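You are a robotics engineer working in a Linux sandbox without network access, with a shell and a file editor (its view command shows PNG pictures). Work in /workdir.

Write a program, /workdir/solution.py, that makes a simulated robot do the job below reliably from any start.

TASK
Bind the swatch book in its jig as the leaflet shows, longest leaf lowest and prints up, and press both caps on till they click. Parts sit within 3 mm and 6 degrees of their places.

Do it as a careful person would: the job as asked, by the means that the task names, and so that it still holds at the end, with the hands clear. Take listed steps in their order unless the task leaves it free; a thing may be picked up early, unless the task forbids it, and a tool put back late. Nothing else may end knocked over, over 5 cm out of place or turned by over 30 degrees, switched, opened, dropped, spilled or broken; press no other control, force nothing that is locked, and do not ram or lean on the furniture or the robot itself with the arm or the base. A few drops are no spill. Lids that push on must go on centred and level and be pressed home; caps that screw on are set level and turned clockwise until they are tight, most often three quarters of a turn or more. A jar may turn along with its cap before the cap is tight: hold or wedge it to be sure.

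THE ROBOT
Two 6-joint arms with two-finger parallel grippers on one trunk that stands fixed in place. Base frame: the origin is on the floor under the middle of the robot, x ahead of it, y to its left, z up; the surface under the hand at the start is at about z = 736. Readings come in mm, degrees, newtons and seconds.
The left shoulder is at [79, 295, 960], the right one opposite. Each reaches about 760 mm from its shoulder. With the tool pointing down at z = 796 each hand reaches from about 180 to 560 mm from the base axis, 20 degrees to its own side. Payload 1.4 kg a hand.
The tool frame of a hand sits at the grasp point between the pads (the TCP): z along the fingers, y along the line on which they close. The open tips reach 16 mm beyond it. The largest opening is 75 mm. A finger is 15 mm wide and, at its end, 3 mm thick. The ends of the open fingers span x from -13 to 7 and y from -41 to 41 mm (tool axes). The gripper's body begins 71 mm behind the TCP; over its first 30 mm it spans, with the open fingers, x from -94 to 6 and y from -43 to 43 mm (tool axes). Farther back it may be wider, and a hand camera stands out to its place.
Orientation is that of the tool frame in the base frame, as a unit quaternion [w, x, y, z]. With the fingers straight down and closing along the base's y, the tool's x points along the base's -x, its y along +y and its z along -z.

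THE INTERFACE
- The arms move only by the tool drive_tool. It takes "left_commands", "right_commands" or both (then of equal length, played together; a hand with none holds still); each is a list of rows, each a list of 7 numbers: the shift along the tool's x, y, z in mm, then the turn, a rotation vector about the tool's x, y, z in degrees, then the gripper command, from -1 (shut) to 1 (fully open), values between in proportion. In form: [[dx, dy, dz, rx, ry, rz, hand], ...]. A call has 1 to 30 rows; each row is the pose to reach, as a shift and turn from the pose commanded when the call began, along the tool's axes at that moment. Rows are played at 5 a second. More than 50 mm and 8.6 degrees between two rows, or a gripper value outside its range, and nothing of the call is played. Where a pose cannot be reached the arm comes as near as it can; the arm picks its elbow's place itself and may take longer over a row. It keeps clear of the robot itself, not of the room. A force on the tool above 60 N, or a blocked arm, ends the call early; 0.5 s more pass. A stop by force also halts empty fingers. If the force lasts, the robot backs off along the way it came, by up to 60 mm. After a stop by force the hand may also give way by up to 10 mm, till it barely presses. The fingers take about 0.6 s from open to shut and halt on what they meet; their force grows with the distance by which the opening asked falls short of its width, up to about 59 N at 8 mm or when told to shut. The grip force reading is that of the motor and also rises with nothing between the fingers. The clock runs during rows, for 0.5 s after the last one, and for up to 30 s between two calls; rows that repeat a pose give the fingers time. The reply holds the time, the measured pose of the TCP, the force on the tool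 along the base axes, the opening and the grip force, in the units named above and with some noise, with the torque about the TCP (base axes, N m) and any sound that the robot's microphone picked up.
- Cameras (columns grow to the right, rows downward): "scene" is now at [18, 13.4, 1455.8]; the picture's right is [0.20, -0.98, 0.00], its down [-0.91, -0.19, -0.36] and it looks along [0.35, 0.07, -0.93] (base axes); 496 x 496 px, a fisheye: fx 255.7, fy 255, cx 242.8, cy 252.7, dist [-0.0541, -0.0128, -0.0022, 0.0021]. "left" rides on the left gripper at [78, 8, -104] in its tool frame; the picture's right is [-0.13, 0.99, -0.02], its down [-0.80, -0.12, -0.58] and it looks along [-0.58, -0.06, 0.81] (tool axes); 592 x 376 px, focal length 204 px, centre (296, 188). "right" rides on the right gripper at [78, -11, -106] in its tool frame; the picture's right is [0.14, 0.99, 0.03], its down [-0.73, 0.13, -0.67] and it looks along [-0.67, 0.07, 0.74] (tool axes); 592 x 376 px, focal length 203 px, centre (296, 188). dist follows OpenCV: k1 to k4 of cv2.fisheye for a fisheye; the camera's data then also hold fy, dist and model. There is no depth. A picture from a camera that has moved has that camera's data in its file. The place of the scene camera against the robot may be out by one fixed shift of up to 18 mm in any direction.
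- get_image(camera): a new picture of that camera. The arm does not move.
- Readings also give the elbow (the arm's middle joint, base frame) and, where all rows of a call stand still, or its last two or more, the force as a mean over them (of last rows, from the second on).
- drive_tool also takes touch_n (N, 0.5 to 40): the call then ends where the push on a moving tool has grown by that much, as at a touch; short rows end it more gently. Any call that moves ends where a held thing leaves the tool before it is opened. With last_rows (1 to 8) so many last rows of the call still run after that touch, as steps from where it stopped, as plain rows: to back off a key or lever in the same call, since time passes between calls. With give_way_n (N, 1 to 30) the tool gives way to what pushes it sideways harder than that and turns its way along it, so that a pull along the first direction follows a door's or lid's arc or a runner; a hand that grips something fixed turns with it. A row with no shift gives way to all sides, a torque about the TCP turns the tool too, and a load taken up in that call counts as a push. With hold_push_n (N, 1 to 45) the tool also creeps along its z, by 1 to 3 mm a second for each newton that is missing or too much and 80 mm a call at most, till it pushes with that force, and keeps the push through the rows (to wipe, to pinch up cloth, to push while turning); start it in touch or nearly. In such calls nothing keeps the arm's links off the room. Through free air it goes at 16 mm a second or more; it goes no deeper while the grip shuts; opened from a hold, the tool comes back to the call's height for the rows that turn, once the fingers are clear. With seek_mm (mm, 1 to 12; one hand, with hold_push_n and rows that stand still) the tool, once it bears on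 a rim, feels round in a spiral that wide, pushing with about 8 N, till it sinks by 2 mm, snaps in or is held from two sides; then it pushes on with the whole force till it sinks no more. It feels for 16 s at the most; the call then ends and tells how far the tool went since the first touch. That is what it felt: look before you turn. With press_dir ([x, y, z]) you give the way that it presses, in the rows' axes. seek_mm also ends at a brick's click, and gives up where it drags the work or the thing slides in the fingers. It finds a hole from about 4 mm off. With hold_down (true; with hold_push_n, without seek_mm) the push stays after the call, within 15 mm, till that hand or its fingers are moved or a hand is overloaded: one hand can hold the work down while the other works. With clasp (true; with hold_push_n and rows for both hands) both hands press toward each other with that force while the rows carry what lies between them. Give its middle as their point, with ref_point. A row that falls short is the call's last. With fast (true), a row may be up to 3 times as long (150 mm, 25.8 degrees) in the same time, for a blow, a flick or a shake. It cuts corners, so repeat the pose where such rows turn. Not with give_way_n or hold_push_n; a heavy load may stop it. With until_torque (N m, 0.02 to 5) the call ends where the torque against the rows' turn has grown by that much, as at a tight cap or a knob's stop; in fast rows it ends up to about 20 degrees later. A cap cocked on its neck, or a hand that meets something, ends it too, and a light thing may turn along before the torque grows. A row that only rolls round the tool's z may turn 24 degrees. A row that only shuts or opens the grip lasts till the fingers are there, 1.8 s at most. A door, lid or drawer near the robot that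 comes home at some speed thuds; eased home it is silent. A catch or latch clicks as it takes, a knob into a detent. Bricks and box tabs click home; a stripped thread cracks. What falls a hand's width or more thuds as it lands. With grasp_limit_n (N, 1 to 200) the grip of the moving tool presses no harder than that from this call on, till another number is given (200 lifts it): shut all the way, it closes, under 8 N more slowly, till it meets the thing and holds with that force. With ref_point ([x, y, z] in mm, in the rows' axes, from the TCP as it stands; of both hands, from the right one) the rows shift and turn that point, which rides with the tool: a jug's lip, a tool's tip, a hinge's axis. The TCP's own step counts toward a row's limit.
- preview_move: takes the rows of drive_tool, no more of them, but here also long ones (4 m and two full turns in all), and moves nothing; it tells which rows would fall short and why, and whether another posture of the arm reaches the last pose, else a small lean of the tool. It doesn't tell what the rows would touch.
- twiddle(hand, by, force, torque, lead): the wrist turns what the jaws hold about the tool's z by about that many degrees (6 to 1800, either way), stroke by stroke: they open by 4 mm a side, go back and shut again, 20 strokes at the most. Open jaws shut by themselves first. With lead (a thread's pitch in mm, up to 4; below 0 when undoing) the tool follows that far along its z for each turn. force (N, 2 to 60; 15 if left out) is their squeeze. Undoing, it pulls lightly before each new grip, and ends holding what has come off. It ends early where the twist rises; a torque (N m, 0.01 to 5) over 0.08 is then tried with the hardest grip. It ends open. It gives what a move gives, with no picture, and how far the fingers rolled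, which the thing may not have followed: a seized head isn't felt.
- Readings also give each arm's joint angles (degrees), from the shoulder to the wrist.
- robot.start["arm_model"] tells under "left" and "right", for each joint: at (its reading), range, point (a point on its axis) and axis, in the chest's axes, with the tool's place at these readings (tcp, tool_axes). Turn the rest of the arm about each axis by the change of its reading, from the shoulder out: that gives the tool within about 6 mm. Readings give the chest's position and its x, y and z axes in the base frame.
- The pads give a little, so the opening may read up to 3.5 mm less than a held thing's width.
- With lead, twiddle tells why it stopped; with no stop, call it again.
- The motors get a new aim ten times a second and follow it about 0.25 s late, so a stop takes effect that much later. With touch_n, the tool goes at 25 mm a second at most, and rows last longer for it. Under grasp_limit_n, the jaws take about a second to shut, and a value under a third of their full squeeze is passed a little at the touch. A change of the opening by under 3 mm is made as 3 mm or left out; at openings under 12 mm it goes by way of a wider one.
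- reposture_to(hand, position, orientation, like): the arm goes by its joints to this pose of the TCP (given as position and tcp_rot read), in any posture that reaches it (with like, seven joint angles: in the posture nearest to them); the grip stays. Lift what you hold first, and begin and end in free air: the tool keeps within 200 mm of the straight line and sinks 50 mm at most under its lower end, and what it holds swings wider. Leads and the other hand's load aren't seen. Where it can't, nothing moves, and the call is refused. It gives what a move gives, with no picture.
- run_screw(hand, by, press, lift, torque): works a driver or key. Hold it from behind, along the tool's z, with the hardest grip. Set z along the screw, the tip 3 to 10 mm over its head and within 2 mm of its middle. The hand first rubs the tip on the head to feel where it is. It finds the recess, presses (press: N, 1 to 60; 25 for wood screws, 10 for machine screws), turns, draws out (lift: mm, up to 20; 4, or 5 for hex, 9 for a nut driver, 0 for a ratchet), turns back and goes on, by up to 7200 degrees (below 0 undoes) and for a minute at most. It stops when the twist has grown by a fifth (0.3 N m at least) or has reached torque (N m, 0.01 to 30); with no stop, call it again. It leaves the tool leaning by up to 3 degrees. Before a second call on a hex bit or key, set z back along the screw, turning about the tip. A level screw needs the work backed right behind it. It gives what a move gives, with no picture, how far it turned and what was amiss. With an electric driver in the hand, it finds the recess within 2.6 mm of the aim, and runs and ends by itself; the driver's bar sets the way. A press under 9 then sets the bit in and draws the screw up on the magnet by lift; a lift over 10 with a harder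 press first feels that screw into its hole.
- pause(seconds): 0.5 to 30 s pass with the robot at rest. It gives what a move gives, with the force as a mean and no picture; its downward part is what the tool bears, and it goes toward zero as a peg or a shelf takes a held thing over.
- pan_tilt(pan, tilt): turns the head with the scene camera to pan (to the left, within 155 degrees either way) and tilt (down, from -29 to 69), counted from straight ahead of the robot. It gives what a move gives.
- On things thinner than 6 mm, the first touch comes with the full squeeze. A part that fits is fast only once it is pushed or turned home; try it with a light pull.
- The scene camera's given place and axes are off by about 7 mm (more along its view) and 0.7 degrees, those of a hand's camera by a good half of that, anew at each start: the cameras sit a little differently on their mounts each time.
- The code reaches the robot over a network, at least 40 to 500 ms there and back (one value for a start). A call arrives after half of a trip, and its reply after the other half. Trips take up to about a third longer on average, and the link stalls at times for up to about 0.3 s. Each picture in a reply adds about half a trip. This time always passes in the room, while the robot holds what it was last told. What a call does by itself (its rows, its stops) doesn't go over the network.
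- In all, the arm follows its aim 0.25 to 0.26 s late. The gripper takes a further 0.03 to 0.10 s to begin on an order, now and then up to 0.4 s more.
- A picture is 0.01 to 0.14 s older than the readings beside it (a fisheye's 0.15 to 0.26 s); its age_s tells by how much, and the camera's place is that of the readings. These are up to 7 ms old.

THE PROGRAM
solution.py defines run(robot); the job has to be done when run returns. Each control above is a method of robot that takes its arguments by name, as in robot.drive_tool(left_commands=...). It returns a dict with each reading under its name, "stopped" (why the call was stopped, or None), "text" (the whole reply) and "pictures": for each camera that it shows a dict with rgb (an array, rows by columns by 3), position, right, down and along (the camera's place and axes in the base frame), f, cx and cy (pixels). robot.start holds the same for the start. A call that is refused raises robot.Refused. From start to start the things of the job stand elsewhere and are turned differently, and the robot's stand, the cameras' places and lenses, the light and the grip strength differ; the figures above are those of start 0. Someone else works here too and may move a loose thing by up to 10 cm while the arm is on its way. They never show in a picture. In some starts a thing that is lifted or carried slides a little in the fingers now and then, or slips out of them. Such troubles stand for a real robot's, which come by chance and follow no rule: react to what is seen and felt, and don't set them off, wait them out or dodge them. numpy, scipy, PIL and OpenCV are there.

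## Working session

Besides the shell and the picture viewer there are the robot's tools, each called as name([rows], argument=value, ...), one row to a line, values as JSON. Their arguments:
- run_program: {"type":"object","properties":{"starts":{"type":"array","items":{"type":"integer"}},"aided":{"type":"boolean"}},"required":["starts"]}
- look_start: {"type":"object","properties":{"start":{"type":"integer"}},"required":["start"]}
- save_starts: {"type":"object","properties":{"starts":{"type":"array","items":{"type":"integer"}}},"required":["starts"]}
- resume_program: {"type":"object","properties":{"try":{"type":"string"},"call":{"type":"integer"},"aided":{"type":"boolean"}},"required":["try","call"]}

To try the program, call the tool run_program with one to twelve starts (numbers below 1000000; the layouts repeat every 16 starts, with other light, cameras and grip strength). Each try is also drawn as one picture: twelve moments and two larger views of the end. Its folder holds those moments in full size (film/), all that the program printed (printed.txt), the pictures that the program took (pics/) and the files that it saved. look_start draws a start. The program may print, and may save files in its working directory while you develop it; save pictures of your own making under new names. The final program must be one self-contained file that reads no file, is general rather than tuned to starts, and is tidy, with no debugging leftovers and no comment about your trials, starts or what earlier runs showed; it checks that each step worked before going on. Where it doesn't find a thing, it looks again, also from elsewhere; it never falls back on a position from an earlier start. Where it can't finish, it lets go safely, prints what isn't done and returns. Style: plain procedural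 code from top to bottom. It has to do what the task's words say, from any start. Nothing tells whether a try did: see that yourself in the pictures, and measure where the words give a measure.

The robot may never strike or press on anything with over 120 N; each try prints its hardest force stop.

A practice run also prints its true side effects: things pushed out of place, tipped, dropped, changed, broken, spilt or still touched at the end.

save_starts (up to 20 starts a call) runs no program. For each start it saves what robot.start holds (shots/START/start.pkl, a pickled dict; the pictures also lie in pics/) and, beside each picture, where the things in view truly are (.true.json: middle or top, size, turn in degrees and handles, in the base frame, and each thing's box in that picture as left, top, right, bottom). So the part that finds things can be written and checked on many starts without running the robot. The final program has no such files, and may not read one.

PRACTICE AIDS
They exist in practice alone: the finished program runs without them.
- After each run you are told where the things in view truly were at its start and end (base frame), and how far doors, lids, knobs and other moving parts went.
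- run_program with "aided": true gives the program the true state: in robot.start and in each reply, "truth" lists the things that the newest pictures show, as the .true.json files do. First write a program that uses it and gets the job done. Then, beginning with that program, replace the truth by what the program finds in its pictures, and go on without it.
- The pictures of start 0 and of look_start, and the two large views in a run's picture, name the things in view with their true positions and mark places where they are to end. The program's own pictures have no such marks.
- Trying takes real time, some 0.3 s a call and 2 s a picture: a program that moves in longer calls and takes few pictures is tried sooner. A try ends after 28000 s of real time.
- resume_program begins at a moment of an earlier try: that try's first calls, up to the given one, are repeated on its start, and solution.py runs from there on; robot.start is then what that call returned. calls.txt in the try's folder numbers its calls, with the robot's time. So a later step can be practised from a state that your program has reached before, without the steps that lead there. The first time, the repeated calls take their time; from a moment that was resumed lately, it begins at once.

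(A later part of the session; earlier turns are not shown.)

View /workdir/runs/027_start11/film.png

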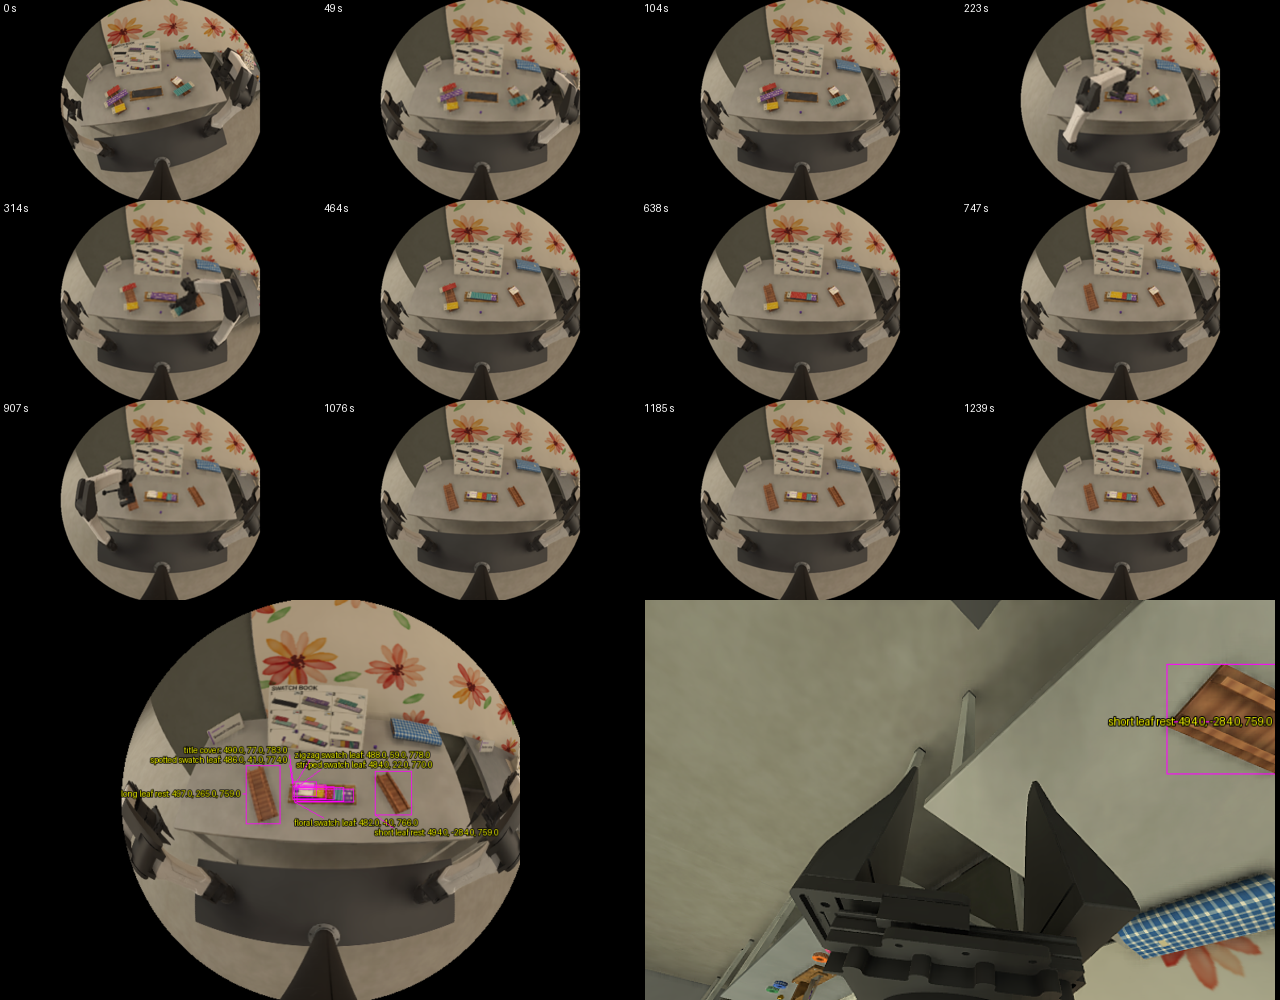

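```bash
cd /workdir; cat build.sh; wc -l dev/*.py; cat dev/caps.py dev/job.py
```

```text
#!/bin/bash
cd /workdir/dev; python3 - "$@" <<'P'
import sys
open('/workdir/solution.py','w').write('\n\n\n'.join(open(f+'.py').read().strip('\n') for f in ['kin','vis','things','move']+sys.argv[1:])+'\n')
P
python3 -m py_compile /workdir/solution.py
    14 dev/cal_err.py
    43 dev/cal_fing.py
    22 dev/cal_jig.py
    40 dev/cal_jig2.py
    38 dev/cal_jig3.py
    25 dev/cal_kin.py
   156 dev/caps.py
    17 dev/col.py
   178 dev/collect1.py
    47 dev/dbg.py
     8 dev/ed.py
    53 dev/exp2.py
    22 dev/exp3.py
    20 dev/exp4.py
    14 dev/exp5.py
    18 dev/exp6.py
    17 dev/exp7.py
    46 dev/exp_base.py
   145 dev/hand.py
     9 dev/hist.py
    34 dev/job.py
    94 dev/kin.py
    21 dev/lay.py
   197 dev/leaves.py
    56 dev/lib0.py
     9 dev/lint.py
   306 dev/move.py
    12 dev/off.py
    26 dev/reach.py
    11 dev/rect.py
    16 dev/score.py
   121 dev/setup.py
    13 dev/show.py
    11 dev/t_hov.py
    19 dev/t_leaf.py
    16 dev/t_post0.py
    21 dev/t_scene.py
    12 dev/t_step.py
    10 dev/t_tip.py
    10 dev/t_title.py
    15 dev/t_title0.py
     9 dev/t_x.py
   215 dev/things.py
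    20 dev/tools.py
   218 dev/vis.py
    50 dev/vis0.py
    24 dev/vt.py
  2498 total
# ---------------------------------------------------------------- the caps

CAP_GRIP = 6.0  # the fingertips' height above a cap's mouth


def post(job, which):
    """A post's tip, in the jig's frame."""
    return tips(job) @ pose(job["size"] * PAIR[which])


def cap_guesses(job, last):
    if last is not None:
        yield last
    found = match(survey(job), CAP_BOXES, job["table"] + 8, (170, 820), (-580, 580), [0], 2, 5)
    say('scene caps', [(round(float(score), 2), T[:2, 3].round()) for score, T in found])  #D
    yield from (T for score, T in found if score > 0.25)


def find_cap(job, last):
    """Pose of a loose cap, and the view that shows it."""
    def loose(T, margin):
        capped = [job["jig"] @ post(job, which) for which in (0, 1) if which not in job["bare"]]
        return all(norm((T - other)[:2, 3]) > margin for other in capped)

    for guess in cap_guesses(job, last):
        arm = nearest_arm(job, guess[:3, 3])
        if guess is last or loose(guess, 40):
            go(job, arm, lookout(arm, guess[:3, 3], 180 + bearing(arm, guess[:3, 3]), 70, 10, 5))
            view = look(job, arm)
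            place, quality = spot_cap(view, job["size"], (*guess[:2, 3], job["table"]), 40)
            view["cap"] = inv(view["pose"]) @ place, job["size"]  #D
            say('found cap', quality, six(place))  #D
            if quality > 0.65 and loose(place, 15):
                return pose(place[:3, 3]), view
    raise Setback("not found")


def cap_holds(arm, point, pitch):
    """The tool poses in reach that hold a cap standing at a point."""
    poses = [tool_at(point + CAP_GRIP * UP, heading, pitch) for heading in range(0, 360, 10)]
    return [T for T in poses if works_at(arm, T, 4)]


def crowding(view, T):
    """The share of the ground under the open fingers that is not bare table."""
    x, y = np.meshgrid(np.arange(-16, 10.0), np.r_[-22:-10, 11:23])
    points = put(pose(put(T, (0, 0, TIP)), (0, 0, heading_of(T))), np.dstack([x, y, 0 * x]))
    return sample(view["wood"], plane_pixels(view, *points.transpose(2, 0, 1))[0]).mean()


def plan_cap(job, which, place, view):
    """(arm, tool pose at the cap, tool pose where it is taken, whether that is the post or a spot for a new grip)."""
    view["wood"] = likeness(view, "wood")
    tip, picks, binding = (job["jig"] @ post(job, which))[:3, 3], [], []
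    for arm, pitch in itertools.product(job["arms"], range(-45, 21, 5)):
        holds = cheapest((60 * crowding(view, T) + strain(arm, T) / 2 + abs(joints_for(arm, T)[0][5]) / 100
                          + shunned(job, T), arm, pitch, T) for T in cap_holds(arm, place[:3, 3], pitch))
        picks += first(1, (hold for hold in holds if unhindered(arm, hold[3])))
        binding += cheapest((abs(pitch - 15) / 2.5 + strain(arm, T) + abs(heading_of(inv(job["jig"]) @ T) - 60) / 60,
                             arm, pitch, T) for T in cap_holds(arm, tip, pitch) if pitch >= 0)[:1]
    ways = [(cost + more, arm, T, goal, True) for cost, arm, pitch, T in picks for more, other, same, goal in binding
            if other is arm and same == pitch]
    for best, binder, binding_pitch, _ in cheapest(binding)[:1]:
        if ways and cheapest(ways)[0][0] < best + 5:
            break
        for extra, spot in bare_spots(job, oblong(-2 * CAP_R, 2 * CAP_R, 2 * CAP_R), [0])[:20]:
            onward = sorted(strain(binder, T) for T in cap_holds(binder, spot[:3, 3], binding_pitch))[3:4]
            ways += [(best + 4 + cost + extra + more + abs(pitch - 5) / 5 + norm(turn_of(inv(T) @ goal)) / 90,
                      arm, T, goal, False)
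                     for more in onward for cost, arm, pitch, T in picks for goal in cap_holds(arm, spot[:3, 3], pitch)]
    for _, arm, T, goal, binds in cheapest(ways):
        if unhindered(arm, goal):
            return arm, T, goal, binds
    raise Setback("out of reach")


def see_cap(job, view, guess, spread):
    seen, quality = fit_cap(view, job["size"], inv(view["pose"]) @ guess, spread, (9, 5, 3))
    view["cap"] = seen, job["size"]  #D
    view["q"] = quality  #D
    if quality < 0.4:
        say('cap quality', quality)  #D
        raise Setback("not where it was expected")
    return view["pose"] @ seen


def see_held_cap(job, arm):
    """A view in which the held cap is measured anew and then masked out."""
    view = look(job, arm)
    place = see_cap(job, view, tool(arm) @ arm["held"], (3, 1, 1, 0.5, 2, 0.01))
    arm["held"], seen = inv(tool(arm)) @ place, inv(view["pose"]) @ place
    hide(view["clear"], pixels(view, put(seen, drum(seen, [job["size"] * CAP_R] * 2, (0, job["size"] * CAP_SIDE))[:, 0])))
    return view


def take_cap(job, arm, place, T):
    grip = inv(place) @ T

    def see(target):
        cap = see_cap(job, look(job, arm), target @ inv(grip), (6, 6, 3, 0.01, 0.01, 0.01))
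        return pose(cap[:3, 3]) @ grip

    grip_to(arm, 2 * CAP_R * job["size"] + 16)
    go(job, arm, raised(T, 35))
    job["tried"].append(T)
    T = close_in(arm, see(T), see, 2.3, 0)
    cap = pose((T @ inv(grip))[:3, 3], (0, 0, heading_of(T)))
    pinch(arm, 2 * CAP_R * job["size"], 55)
    lift(arm, inv(tool(arm)) @ cap)
    see_held_cap(job, arm)
    say('held cap', six(arm['held']))  #D


def push(arm, start, force):
    """Bear straight down on the held thing: each joint is commanded as far from start as its torque takes."""
    J = slopes(arm, arm["joints"] + arm["error"], arm["held"])
    play(arm, np.linspace(arm["aim"], start + np.degrees(np.degrees(-J[2]) * force / STIFFNESS), 4)[1:], 2)


def set_cap(job, arm, which, goal):
    """Set the held cap on a post and press harder and harder till it clicks."""
    arm["clicked"] = False
    entry = pose(job["size"] * PAIR[which] - 0.5 * UP, (0, 0, heading_of(goal) - heading_of(job["jig"] @ tips(job))))
    lead_on(job, arm, entry, lambda: see_held_cap(job, arm))
    start = arm["joints"]
    for force in range(8, 73, 8):
        push(arm, start, force)
        say(' press', force, arm['force'])  #D
        if arm["clicked"] or arm["force"][2] > 48:
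            break
    push(arm, start, 9)  # the fingers bear down lightly till they open, or they would pull the cap off again
    say(' eased', arm['force'])  #D
    let_go(arm, 7)
    if not arm["clicked"]:
        raise Setback("it did not click")


def cap_post(job, which):
    place, job["tried"] = None, []
    for _ in range(8):
        try:
            place, view = find_cap(job, free_hands(job, place))
            arm, T, goal, binds = plan_cap(job, which, place, view)
            say('plan', arm['hand'], six(T), six(goal), binds)  #D
            take_cap(job, arm, place, T)
            if binds:
                place = job["jig"] @ post(job, which)
                set_cap(job, arm, which, goal)
                job["bare"].remove(which)
                return
            place = pose(put(goal, (0, 0, TIP)) - CAP_GRIP * UP, (0, 0, heading_of(goal)))
            put_down(job, arm, place)
        except Setback as setback:
            say('SETBACK', setback)  #D
            print(f"cap: {setback}")
    raise Setback("a cap could not be pressed on")
# ---------------------------------------------------------------- the job


def stand_clear(job):
    """Let go of whatever is held and take both hands away."""
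    for _ in range(3):
        try:
            free_hands(job, None)
            for arm in job["arms"]:
                park(job, arm)
            return
        except (Setback, job["robot"].Refused) as trouble:
            print(f"while standing clear: {trouble}")


def run(robot):
    job = {"robot": robot, "arms": [new_arm(robot, hand) for hand in HANDS], "table": 740.0, "head_error": np.eye(4),
           "leaflet": None, "widths": [], "leaves": 0, "bare": [0, 1]}
    try:
        calibrate(job, find_jig(job))
        find_posts(job)
        for name in LEAVES:
            checkpoint(job, name)  #D
            bind_leaf(job, name)
        for which in 0, 1:
            checkpoint(job, which)  #D
            cap_post(job, which)
        print("The book is bound, and both caps have clicked.")
        inspect(job)  #D
    except (Setback, robot.Refused) as trouble:
        undone = list(LEAVES)[job["leaves"]:] + ["a cap"] * len(job["bare"])
        print(f"Stopped: {trouble}. Not in place: {', '.join(undone)}.")
    stand_clear(job)
    survey(job)  #D
```

```bash
cd /workdir; cat dev/move.py
```

```text
# ---------------------------------------------------------------- moving and looking

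TIP = 15.7  # the fingertips' reach beyond the TCP
TIP_CORNERS = np.array([(-10, 0, TIP), (7, 0, TIP)])
EMPTY = 8.0  # shut fingers that are closer than this hold nothing
# Per joint: how far friction keeps it behind its command (going down, going up), the run-up from which it comes to
# rest repeatably, its range, and its stiffness in N mm a radian.
TRAIL = np.array([[-0.4, -1.8, -0.7, -0.75, -0.8, -0.75], [0.4, 1.35, 0.8, 0.6, 0.85, 0.75]])
RUN_UP = np.array([0.7, 0.9, 0.7, -1.7, 1.7, 1.0])
RANGE = np.array([[-140, -85, 10, -89, -89, -119.5], [140, 110, 165, 89, 89, 119.5]])
STIFFNESS = np.array([80, 76, 76, 11, 10, 10]) * 1000.0
SWING = 330.0  # this close to its base, a hand swings clear of what stands at the back of the table


class Setback(Exception):
    """A step did not work."""


def listen(arm, reply):
    """A cap snaps as it goes home, and pops if it comes loose again."""
    for sound in re.findall(r"\b(click|snap|pop)\b", reply["text"]):
        arm["clicked"] = sound != "pop"


def read(arm, reply):
    hand, side = arm["hand"], SIDE[arm["hand"]]
    swing, lift, _, elbow, pitch, lean, roll = reply[hand + "_joint angles"]
    q = np.array([-side * swing, lift, elbow, pitch, side * (90 - lean), -side * roll])
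    q += np.linalg.pinv(slopes(arm, q)[:3]) @ (reply[hand + "_position"] - forward(arm, q)[:3, 3])
    arm.update(joints=q, posture=reply[hand + "_joint angles"], width=reply[hand + "_grip_width"],
               force=reply[hand + "_wrist_force"])
    listen(arm, reply)


def new_arm(robot, hand):
    arm = arm_links(robot.start["arm_model"][hand], robot.start["chest position"])
    arm.update(robot=robot, hand=hand, error=np.zeros(6), kick=np.full((2, 6), 1.25), opening=OPEN, held=None,
               parked=False, adrift=False, clicked=False)
    read(arm, robot.start)
    mount = inv(tool(arm)) @ camera_pose(robot.start["pictures"][hand])
    arm.update(aim=arm["joints"], given_mount=mount, mount=mount, lens=robot.start["pictures"][hand])
    return arm


def tool(arm):
    return forward(arm, arm["joints"] + arm["error"])


def reaches(arm, T, margin=2):
    return joints_for(arm, T, arm["error"])[1] > margin


def strain(arm, T):
    """The cost of working at a pose: with its elbow nearly straight the arm is hard to steer."""
    return max(0, 56 - joints_for(arm, T, arm["error"])[0][2]) ** 2 / 40


def raised(T, height):
    return pose((0, 0, height)) @ T


def tool_at(place, heading, pitch=0, roll=0):
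    """The tool with its fingertips at a place and its camera toward heading; pitch brings the camera overhead."""
    return pose(place, (0, 0, heading)) @ pose(turn=(180 + roll, 0, 0)) @ pose(turn=(0, pitch, 0)) @ pose((0, 0, -TIP))


def heel(T):
    """How far a fingertip's lower corner lies below its middle."""
    return put(T, (0, 0, TIP))[2] - put(T, TIP_CORNERS)[:, 2].min()


def bearing(arm, point):
    return np.degrees(np.arctan2(*(point - arm["base"])[1::-1]))


def leaned(arm, T, pivot, lean):
    """T tipped about a pivot toward the arm, which lets the arm reach farther."""
    return pose(pivot, put(pose(turn=(0, 0, bearing(arm, pivot))), (0, -lean, 0))) @ pose(-pivot) @ T


def commands(arm, rows):
    steps = [inv(forward(arm, arm["aim"])) @ forward(arm, q) for q in rows]
    grip = 2 * arm["opening"] / OPEN - 1
    return {arm["hand"] + "_commands": [np.r_[step[:3, 3], turn_of(step), grip].tolist() for step in steps]}


def unhindered(arm, T):
    """Whether the arm keeps clear of the robot's own body at a pose, with a little to spare."""
    if T[0, 3] > 340:
        return True
    row = joints_for(arm, pose((-8, 0, -8)) @ T, arm["error"])[0]
    text = arm["robot"].preview_move(**commands(arm, [row]))["text"]
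    return "no clear posture" not in text or "other arm" in text


def regain_aim(arm):
    """Rows count from the commanded pose. After a call that ended early, command a known one."""
    T = forward(arm, arm["aim"])
    quaternion = np.roll(Rotation.from_matrix(T[:3, :3]).as_quat(), 1)
    try:
        read(arm, arm["robot"].reposture_to(hand=arm["hand"], position=T[:3, 3].tolist(),
                                            orientation=quaternion.tolist(), like=list(arm["posture"])))
        arm["adrift"] = False
    except arm["robot"].Refused as refusal:
        print(f"{arm['hand']} arm: {refusal}")


def play(arm, aims, hold=0, **options):
    """Command the joints through these angles, in as many rows as that takes."""
    rows = [arm["aim"]]
    for aim in np.clip(aims, *RANGE):
        step = inv(forward(arm, rows[-1])) @ forward(arm, aim)
        count = max(norm(step[:3, 3]) / 42, norm(turn_of(step)) / 7.5, abs(aim - rows[-1]).max() / 7.5)
        rows += list(np.linspace(rows[-1], aim, int(count) + 2)[1:])
    rows = rows[1:] + rows[-1:] * hold
    while rows:
        reply = arm["robot"].drive_tool(**commands(arm, rows[:30]), **options)
        read(arm, reply)
        arm.update(aim=rows[:30][-1], parked=False)
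        if reply["stopped"] or "out of reach" in reply["text"]:
            arm.update(aim=arm["joints"], adrift=True)
            raise Setback(reply["stopped"] or "the arm fell short")
        if arm["held"] is not None and arm["width"] < EMPTY:
            raise Setback("it slipped out of the fingers")
        rows = rows[30:]


def follow(arm, poses, hold=0):
    """Bring the tool through these poses, each joint commanded ahead by as much as it trails."""
    last, lead, aims = arm["joints"], arm["aim"] - arm["joints"], []
    for T in poses:
        q = joints_for(arm, T, arm["error"])[0]
        last, lead = q, np.clip(lead + 12 * (q - last), *TRAIL)
        aims.append(q + lead)
    play(arm, aims, hold)


def between(A, B, part):
    T = A @ pose(turn=part * turn_of(inv(A) @ B))
    T[:3, 3] += part * (B - A)[:3, 3]
    return T


def eased(count):
    return (1 - np.cos(np.linspace(0, np.pi, int(count) + 5)[1:])) / 2


def line(A, B):
    return [between(A, B, part) for part in eased(max(norm((B - A)[:3, 3]) / 15, norm(turn_of(inv(A) @ B)) / 4))]


def move(arm, T):
    follow(arm, line(tool(arm), T), 3)


def settle(arm, T):
    """Come down to a pose with every joint taking its run-up."""
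    follow(arm, line(tool(arm), forward(arm, joints_for(arm, T)[0] - RUN_UP)), 1)
    move(arm, T)


def swung(arm, T, height):
    """The tool pose T raised by a turn of the shoulder alone."""
    q = joints_for(arm, T)[0]
    q[1] += height / slopes(arm, q)[2, 1]
    return forward(arm, q)


def point_of(arm):
    """What the hand aims with: the thing it holds, or else its fingertips."""
    return pose((0, 0, TIP)) if arm["held"] is None else arm["held"]


def above(arm, T):
    return ((tool(arm) - T) @ point_of(arm))[2, 3]


def tap_wrist(arm, T, rest, slack):
    """Tap the wrist joints, which stick when moved slowly, till the shoulder alone can bring the tool to T.

    Returns the number of taps."""
    goal = T @ point_of(arm)
    for taps in range(8):
        q, now = arm["joints"], tool(arm) @ point_of(arm)
        J = slopes(arm, q + arm["error"], point_of(arm))[[0, 1, 2, 5]]
        need = np.linalg.solve(J[:, [1, 3, 4, 5]], np.r_[(goal - now)[:3, 3], turn_of(goal @ inv(now))[2]])
        need = np.r_[0, 0, 0, need[1:]]
        if norm(J @ need) < slack + 0.04 * taps:
            break
        need = np.clip(need, -0.6, 0.6) * (abs(need) * np.linalg.norm(J, axis=0) > slack / 2)
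        rest, side = np.r_[rest[:3], (q + TRAIL.mean(0))[3:]], ((need > 0).astype(int), range(6))
        play(arm, [rest, rest + np.sign(need) * arm["kick"][side] + 2 * need, rest], 1)
        TAPS.append((SPY[0].n, arm["hand"], q, need, np.sign(need) * arm["kick"][side] + 2 * need, rest, arm["joints"]))  #D
        shortfall = np.sign(need) * np.clip(need + q - arm["joints"], -0.3, 0.3)
        arm["kick"][side] = np.clip(arm["kick"][side] + 0.7 * shortfall, 0.7, 1.9)
    return taps


def take_aim(arm, T, see, slack, rounds=3):
    """Look and tap in turns. see(T) tells by the hand's camera where the tool pose T lies.

    Returns that pose, and whether the aim is steady."""
    rest = arm["joints"] + TRAIL.mean(0)
    for _ in range(rounds):
        T = see(T)
        off = six(inv(T @ point_of(arm)) @ tool(arm) @ point_of(arm))  #D
        taps = tap_wrist(arm, T, rest, slack)
        say(' hover', off, 'taps', taps, 'elbow', int(arm['joints'][2]))  #D
        if taps <= 1:
            break
    return T, taps <= 4


def line_up(arm, T, see, height, slack):
    """Hover this high over the tool pose T, from where the shoulder alone brings the tool to it. Returns T as seen."""
    for _ in range(3):
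        settle(arm, swung(arm, T, height))
        T, steady = take_aim(arm, T, see, slack)
        if steady and abs(above(arm, T) - height) < 5:
            break
    return T


def dip(arm, T, depth):
    """Lower the tool by the shoulder to the height of T, and from there straight down."""
    way = [swung(arm, tool(arm), -above(arm, T) * part) for part in (0.05, 0.1, 0.3, 0.55, 0.8, 1)]
    follow(arm, way + [raised(way[-1], -z) for z in np.linspace(0, depth, int(depth / 2.5) + 2)[1:]], 3)


def travel(arm, T, height):
    """Up to a height, in toward the arm's base, round it, out and down to a pose. A held thing stays level."""
    def stages(X, far):
        top, out = raised(X, max(0, height - X[2, 3])), (X[:3, 3] - arm["base"]) * [1, 1, 0]
        return [X, top, pose(far * out * min(0, SWING / norm(out) - 1)) @ top]

    def lines(poses):
        return [X for A, B in zip(poses, poses[1:]) if norm(A - B) > 1 for X in line(A, B)]

    far = abs(bearing(arm, T[:3, 3]) - bearing(arm, tool(arm)[:3, 3])) > 8
    before, after = stages(tool(arm), far), stages(T, far)[::-1]
    slants = [inv(pose(X[:3, 3] * [1, 1, 0], (0, 0, heading_of(X)))) @ X for X in (before[-1], after[0])]
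    first, last = (joints_for(arm, X)[0] for X in (before[-1], after[0]))
    arc = []
    for part in eased(abs(last - first).max() / 4):
        X = forward(arm, first + part * (last - first))
        arc.append(pose(X[:3, 3] * [1, 1, 0], (0, 0, heading_of(X))) @ between(*slants, part))
    follow(arm, lines(before) + arc + lines(after), 3)
    if arm["adrift"]:
        regain_aim(arm)


def grip_to(arm, opening, **options):
    arm["opening"] = min(opening, OPEN)
    play(arm, [arm["aim"]], 1 if opening else 4, **options)


def balanced(view, table):
    view["clear"] = np.pad(view["clear"][2:-2, 2:-2], 2)
    view["colour"] = (view["rgb"] / table_colour(view, table)).astype(np.float32)
    return view


def look(job, arm):
    reply = job["robot"].get_image(camera=arm["hand"])
    view = dict(reply["pictures"][arm["hand"]])
    listen(arm, reply)
    arm["joints"] = joints_for(arm, camera_pose(view) @ inv(arm["given_mount"]))[0]
    view.update(joints=arm["joints"], pose=tool(arm) @ arm["mount"],
                clear=beside_gripper(view, arm["mount"], arm["width"]))
    return balanced(view, job["table"])


def park(job, arm):
    if not arm["parked"]:
        side = SIDE[arm["hand"]]
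        travel(arm, tool_at((200, 500 * side, job["table"] + 200), 180 + 55 * side), job["table"] + 120)
        arm["parked"] = True


def go(job, arm, T):
    """Travel clear of the things on the table, with the other arm out of the way."""
    for other in job["arms"]:
        if other is not arm:
            park(job, other)
    travel(arm, T, job["table"] + 85)


def lookout(arm, point, heading, height, back=35, pitch=15):
    """The tool pose in reach, most like the one asked for, from which the hand's camera looks down on a point."""
    choices = itertools.product(range(-12, 61, 3), range(-180, 180, 10))
    for lean, turn in sorted(choices, key=lambda c: 4 * abs(c[0]) + abs(c[1])):
        T = leaned(arm, pose(point, (0, 0, heading + turn)) @ tool_at((-back, 0, height), 0, pitch), point, lean)
        if reaches(arm, T, 3) and unhindered(arm, T):
            return T
    raise Setback("out of reach")


def survey(job):
    """The whole table as the head's camera sees it."""
    for arm in job["arms"]:
        park(job, arm)
    view = dict(job["robot"].get_image(camera="scene")["pictures"]["scene"])
    view.update(pose=job["head_error"] @ camera_pose(view), clear=np.ones(view["rgb"].shape[:2], np.float32))
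    if job["leaflet"] is not None:
        hide(view["clear"], pixels(view, put(inv(view["pose"]), job["leaflet"])))
    return balanced(view, job["table"])
```

```bash
cd /workdir; cat dev/hand.py dev/setup.py
```

```text
# ---------------------------------------------------------------- taking, setting down and leading onto the posts

HOVER = 7.0  # a thing is lined up this far above the posts' tips
GIVE = 0.85  # the opening reads this much less than a held thing's width


def cheapest(ways):
    return sorted(ways, key=lambda way: way[0])


def first(count, ways):
    return list(itertools.islice(ways, count))


def bare_spots(job, corners, headings):
    """(cost, pose) of places on the table close beside the jig where a thing with this outline can be put down."""
    view, half = survey(job), np.array([340, 200])
    x, y = np.meshgrid(*[np.arange(-h, h, 2.0) for h in half])
    uv, seen = plane_pixels(view, *put(job["jig"], np.dstack([x, y, 0 * x - BOARD_THICK])).transpose(2, 0, 1))
    bare = cv2.medianBlur((seen * (sample(likeness(view, "clutter"), uv) < 0.7)).astype(np.uint8), 3)
    room = 2 * cv2.distanceTransform(np.pad(bare[1:-1, 1:-1], 1), cv2.DIST_L2, 5)
    x, y = np.meshgrid(*np.linspace(corners.min(0)[:2], corners.max(0)[:2], 40).T)
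    body, spots = np.dstack([x, y, 0 * x]), []
    for along, side, heading in itertools.product(range(-200, 201, 20), (1, -1), headings):
        row = []
        for out in range(80, 161, 4):
            T = pose((along, side * out, -BOARD_THICK), (0, 0, heading)) @ pose(-corners[:4].mean(0))
            margin = sample(room, (put(T, body)[..., :2] + half) / 2, cv2.INTER_LINEAR).min()
            behind = side * inv(job["jig"])[1, 3] < 0
            if margin > 4:
                row.append((25 / min(margin, 25) + abs(along) / 100 + out / 100 + 2 * behind, job["jig"] @ T))
        spots += cheapest(row)[:1]
    say('spots', len(spots))  #D
    return cheapest(spots)


def works_at(arm, T, margin=2):
    return reaches(arm, T, margin) and reaches(arm, raised(T, 25))


def shunned(job, T):
    """Extra cost for a grip like one that has been tried in vain."""
    return 4 * sum(norm((T - other)[:3, 3]) < 8 and norm(turn_of(inv(T) @ other)) < 25 for other in job["tried"])


def close_in(arm, T, see, slack, floor):
    """Bring the open fingers down onto a grip. What the thing lies on may stop them as far above it as floor."""
    extra = 0.5
    for _ in range(7):
        T = line_up(arm, T, see, 13, 1.0)
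        dip(arm, raised(T, -extra), 0)
        T = see(T)
        off, high = inv(T) @ tool(arm), above(arm, T)
        say(' high', high, six(off), floor, extra)  #D
        if -slack < high < max(slack + 0.4, (extra > 1.4) * (floor + 1)) and (abs(off[:2, 3]) < (3.5, 2.5)).all():
            return T
        if extra > 3 and high > slack:
            break
        extra += np.clip(0.5 * high, -1.5, 1.5)
    raise Setback("the fingers did not get into place")


def pinch(arm, width, force):
    """Shut the fingers on a thing of about this width. Returns its measured width."""
    grip_to(arm, 0, grasp_limit_n=force)
    say('width', arm['width'], width)  #D
    if abs(arm["width"] + GIVE - width) > 3:
        raise Setback("the grip missed")
    return arm["width"] + GIVE


def lift(arm, held):
    """Raise what the fingers grip, which has the pose held in the tool frame."""
    arm.update(held=held, origin=tool(arm) @ held)
    move(arm, raised(tool(arm), 30))


def let_go(arm, room=13):
    arm["held"] = None
    grip_to(arm, arm["width"] + room)
    move(arm, raised(tool(arm), 45))


def put_down(job, arm, spot):
    go(job, arm, raised(spot @ inv(arm["held"]), 10))
    move(arm, raised(spot @ inv(arm["held"]), -1))
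    let_go(arm)


def free_hands(job, place):
    """After a setback, put back what is still held, unless it is on the posts.

    Returns where to look for the thing that was taken at place."""
    for arm in job["arms"]:
        held, arm["held"] = arm["held"], None
        if held is not None:
            grip_to(arm, 0)
            if arm["width"] > EMPTY and arm["origin"] is not None:
                arm["held"] = held
                place = arm["origin"]
                put_down(job, arm, place)
            else:
                place = levelled(tool(arm) @ held)
                place[2, 3] = job["table"] + 15
        if not arm["opening"]:
            let_go(arm)
    return place


def lead_on(job, arm, entry, see_held):
    """Start the held thing onto the posts. entry is its pose at their tips, counted from midway between these."""
    def goal(shift):
        return arm["jig"] @ tips(job) @ entry @ pose(shift) @ inv(arm["held"])

    def see(_):
        see_jig(job, arm, see_held())
        return goal((x, y, 0))

    arm["jig"] = job["jig"]
    go(job, arm, goal((-20, 0, HOVER + 9)))
    for x, y in (0, 0), (0, 0), (-1.2, 0), (1.2, 0), (0, 1.2), (0, -1.2), (-2.4, 0), (2.4, 0):
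        see_tips(job, see_jig(job, arm, see_held()))
        dip(arm, line_up(arm, goal((x, y, 0)), see, HOVER, 0.45), 7)
        depth = -above(arm, see(None))
        say(' entered', six(inv(goal((0, 0, 0)) @ arm["held"]) @ tool(arm) @ arm["held"]))  #D
        if 0.5 < depth < 4:
            move(arm, raised(tool(arm), -6))
            depth = -above(arm, see(None))
            say(' entered', six(inv(goal((0, 0, 0)) @ arm["held"]) @ tool(arm) @ arm["held"]), 'again')  #D
        if depth > 4:
            arm["origin"] = None
            return
        move(arm, raised(tool(arm), HOVER + 5))
        move(arm, goal((-20, 0, HOVER + 5)))
    raise Setback("it did not go over the posts")


def views_of_posts(job):
    """Views of the posts from above, from one place after another."""
    point, heading = (job["jig"] @ tips(job))[:3, 3], heading_of(job["jig"])
    arm = nearest_arm(job, point)
    for height, back in (35, 30), (25, 40), (50, 20):
        go(job, arm, lookout(arm, point, heading, height, back))
        arm["jig"] = job["jig"]
        yield see_jig(job, arm, look(job, arm))
# ---------------------------------------------------------------- getting to know the place


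def find_jig(job):
    for pan, tilt in (0, 60), (20, 55), (-20, 55), (0, 68):
        job["robot"].pan_tilt(pan=pan, tilt=tilt)
        view = survey(job)
        T = match(view, JIG_BOXES, job["table"] + 8, (200, 750), (-400, 400), range(0, 180, 3), 3)[0][1]
        view["jig"], quality = fit_jig(view, inv(view["pose"]) @ T, (10, 10, 5, 0.3, 0.3, 4), (4, 2))
        if quality > 0.5:
            job["jig"] = levelled(view["pose"] @ view["jig"])
            return view
    raise Setback("the jig was not found")


def look_at_jig(job, arm, T):
    go(job, arm, T)
    view = look(job, arm)
    x, y, z = job["jig"][:3, 3]
    T = match(view, JIG_BOXES, z, (x - 50, x + 50), (y - 50, y + 50), heading_of(job["jig"]) + np.arange(-12, 13, 3))
    view["jig"], quality = fit_jig(view, inv(view["pose"]) @ T[0][1], (20, 20, 20, 5, 5, 5), (18, 12, 8, 4, 2))
    say('jig view', arm['hand'], quality)  #D
    return [view] if quality > 0.55 else []


def calibrate(job, scene):
    """The jig is level and of known size: views of it tell by how much each arm's joints and cameras read wrong."""
    middle, sightings = job["jig"][:3, 3], []
    for arm in job["arms"][::-1]:
        views = []
        for turn, height in (100, 70), (35, 130), (-35, 70), (-100, 130), (0, 100), (70, 100), (-70, 100):
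            if len(views) < 4:
                views += look_at_jig(job, arm, lookout(arm, middle, 180 + bearing(arm, middle) + turn, height, -10, 8))
        if len(views) < 3:
            raise Setback("the jig was not seen from close by")
        arm["mount"], quality = fit_mount(views, arm["given_mount"])
        say('mount', quality, (arm['mount'] - arm['given_mount'])[:3, 3])  #D
        sightings += [(arm, view) for view in views]

    def misfit(x):
        job["jig"] = pose(middle + x[12:15], (0, 0, heading_of(scene["pose"] @ scene["jig"]) + x[15]))
        job["arms"][0]["error"], job["arms"][1]["error"] = x[:6], x[6:12]
        gaps = [inv(job["jig"]) @ forward(arm, view["joints"] + arm["error"]) @ arm["mount"] @ view["jig"]
                for arm, view in sightings]
        spread = 2 * [0.5, 1.6, 2.4, 2.7, 1.4, 2] + [8, 8, 10, 0.5]
        return np.concatenate([np.r_[D[:3, 3] / 2, turn_of(D) / 0.6] for D in gaps] + [x / spread])

    x = least_squares(misfit, np.zeros(16), loss="soft_l1").x
    say('calib', x, misfit(x).std())  #D
    misfit(x)
    job["table"] = job["jig"][2, 3] - BOARD_THICK
    job["head_error"] = job["jig"] @ inv(levelled(scene["pose"] @ scene["jig"]))
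    scene["pose"] = job["head_error"] @ scene["pose"]
    job["leaflet"] = leaflet_outline(scene, job["table"], heading_of(job["jig"]))


def nearest_arm(job, point):
    return min(job["arms"], key=lambda arm: norm(arm["base"] - point))


def set_size(job, size):
    job["size"] = size
    job["book"][2, 3] = FENCE if size > RECESS else 0


def shift_book(job, x, y):
    """Note that the posts stand here in the jig's frame. Pushed aside, they swing the back cover about its far end."""
    _, home_y, heading = job["home"]
    job["book"] = pose((x, y, job["book"][2, 3]), (0, 0, heading + np.degrees((y - home_y) / (2 * POST_X))))


def tips(job):
    """The point midway between the posts' tips, in the jig's frame."""
    return raised(job["book"], job["size"] * POST_TOP)


def see_tips(job, view, reach=5):
    """Note where the bare posts now stand, since the back cover can shift in the jig."""
    free = job["leaves"] and job["size"] * (POST_TOP - COVER_THICK - THICK * job["leaves"])
    seen, quality = fit_tips(view, job["size"], view["jig"] @ tips(job), reach, free, job["bare"])
    x, y, _ = (inv(view["jig"]) @ seen)[:3, 3]
    view["tips"] = seen, job["size"], free, list(job["bare"])  #D
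    say(' tips', (inv(view["jig"]) @ seen)[:2, 3], quality, shows_end(view, view["jig"]).all())  #D
    if quality > 0.35:
        shift_book(job, x if shows_end(view, view["jig"]).all() else job["book"][0, 3], y)
    return quality > 0.35


def see_jig(job, arm, view):
    """Find the jig in a view, and note where it lies by this arm's readings in this posture."""
    for spread, reaches in ((3, 3, 3, 0.5, 0.5, 0.7), (8, 4)), ((8, 8, 8, 1, 1, 2), (16, 10, 6, 3)):
        view["jig"], quality = fit_jig(view, inv(view["pose"]) @ levelled(arm["jig"]), spread, reaches)
        view["book"] = job["book"].copy(), job["size"]  #D
        view["jq"] = quality  #D
        if quality > 0.7:
            break
    if quality < 0.5:
        say('jig quality', quality)  #D
        raise Setback("the jig is not where it was expected")
    arm["jig"] = view["pose"] @ view["jig"]
    return view


def find_posts(job):
    """Measure the back cover and the tips of its posts against the jig, at whichever end of it they stand."""
    for _ in range(4):
        point, heading = put(job["jig"], (POST_X, 0, POST_TOP)), heading_of(job["jig"])
        arm = nearest_arm(job, point)
        for whole in look_at_jig(job, arm, lookout(arm, point, heading, 70, 45)):
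            cover, size, quality = fit_cover(whole)
            job["book"] = cover @ pose((size * POST_X, 0, 0))
            job["home"] = [*job["book"][:2, 3], heading_of(cover)]
            set_size(job, size)
            say('cover', six(job["book"]), size, quality)  #D
            for height, back in (30, 30), (25, 45), (45, 20):
                views = look_at_jig(job, arm, lookout(arm, point, heading, height, back))
                if views and see_tips(job, views[0], 7):
                    job["home"][0] = job["book"][0, 3]
                    return
        job["jig"] = job["jig"] @ pose(turn=(0, 0, 180))
    raise Setback("the posts were not found")
```

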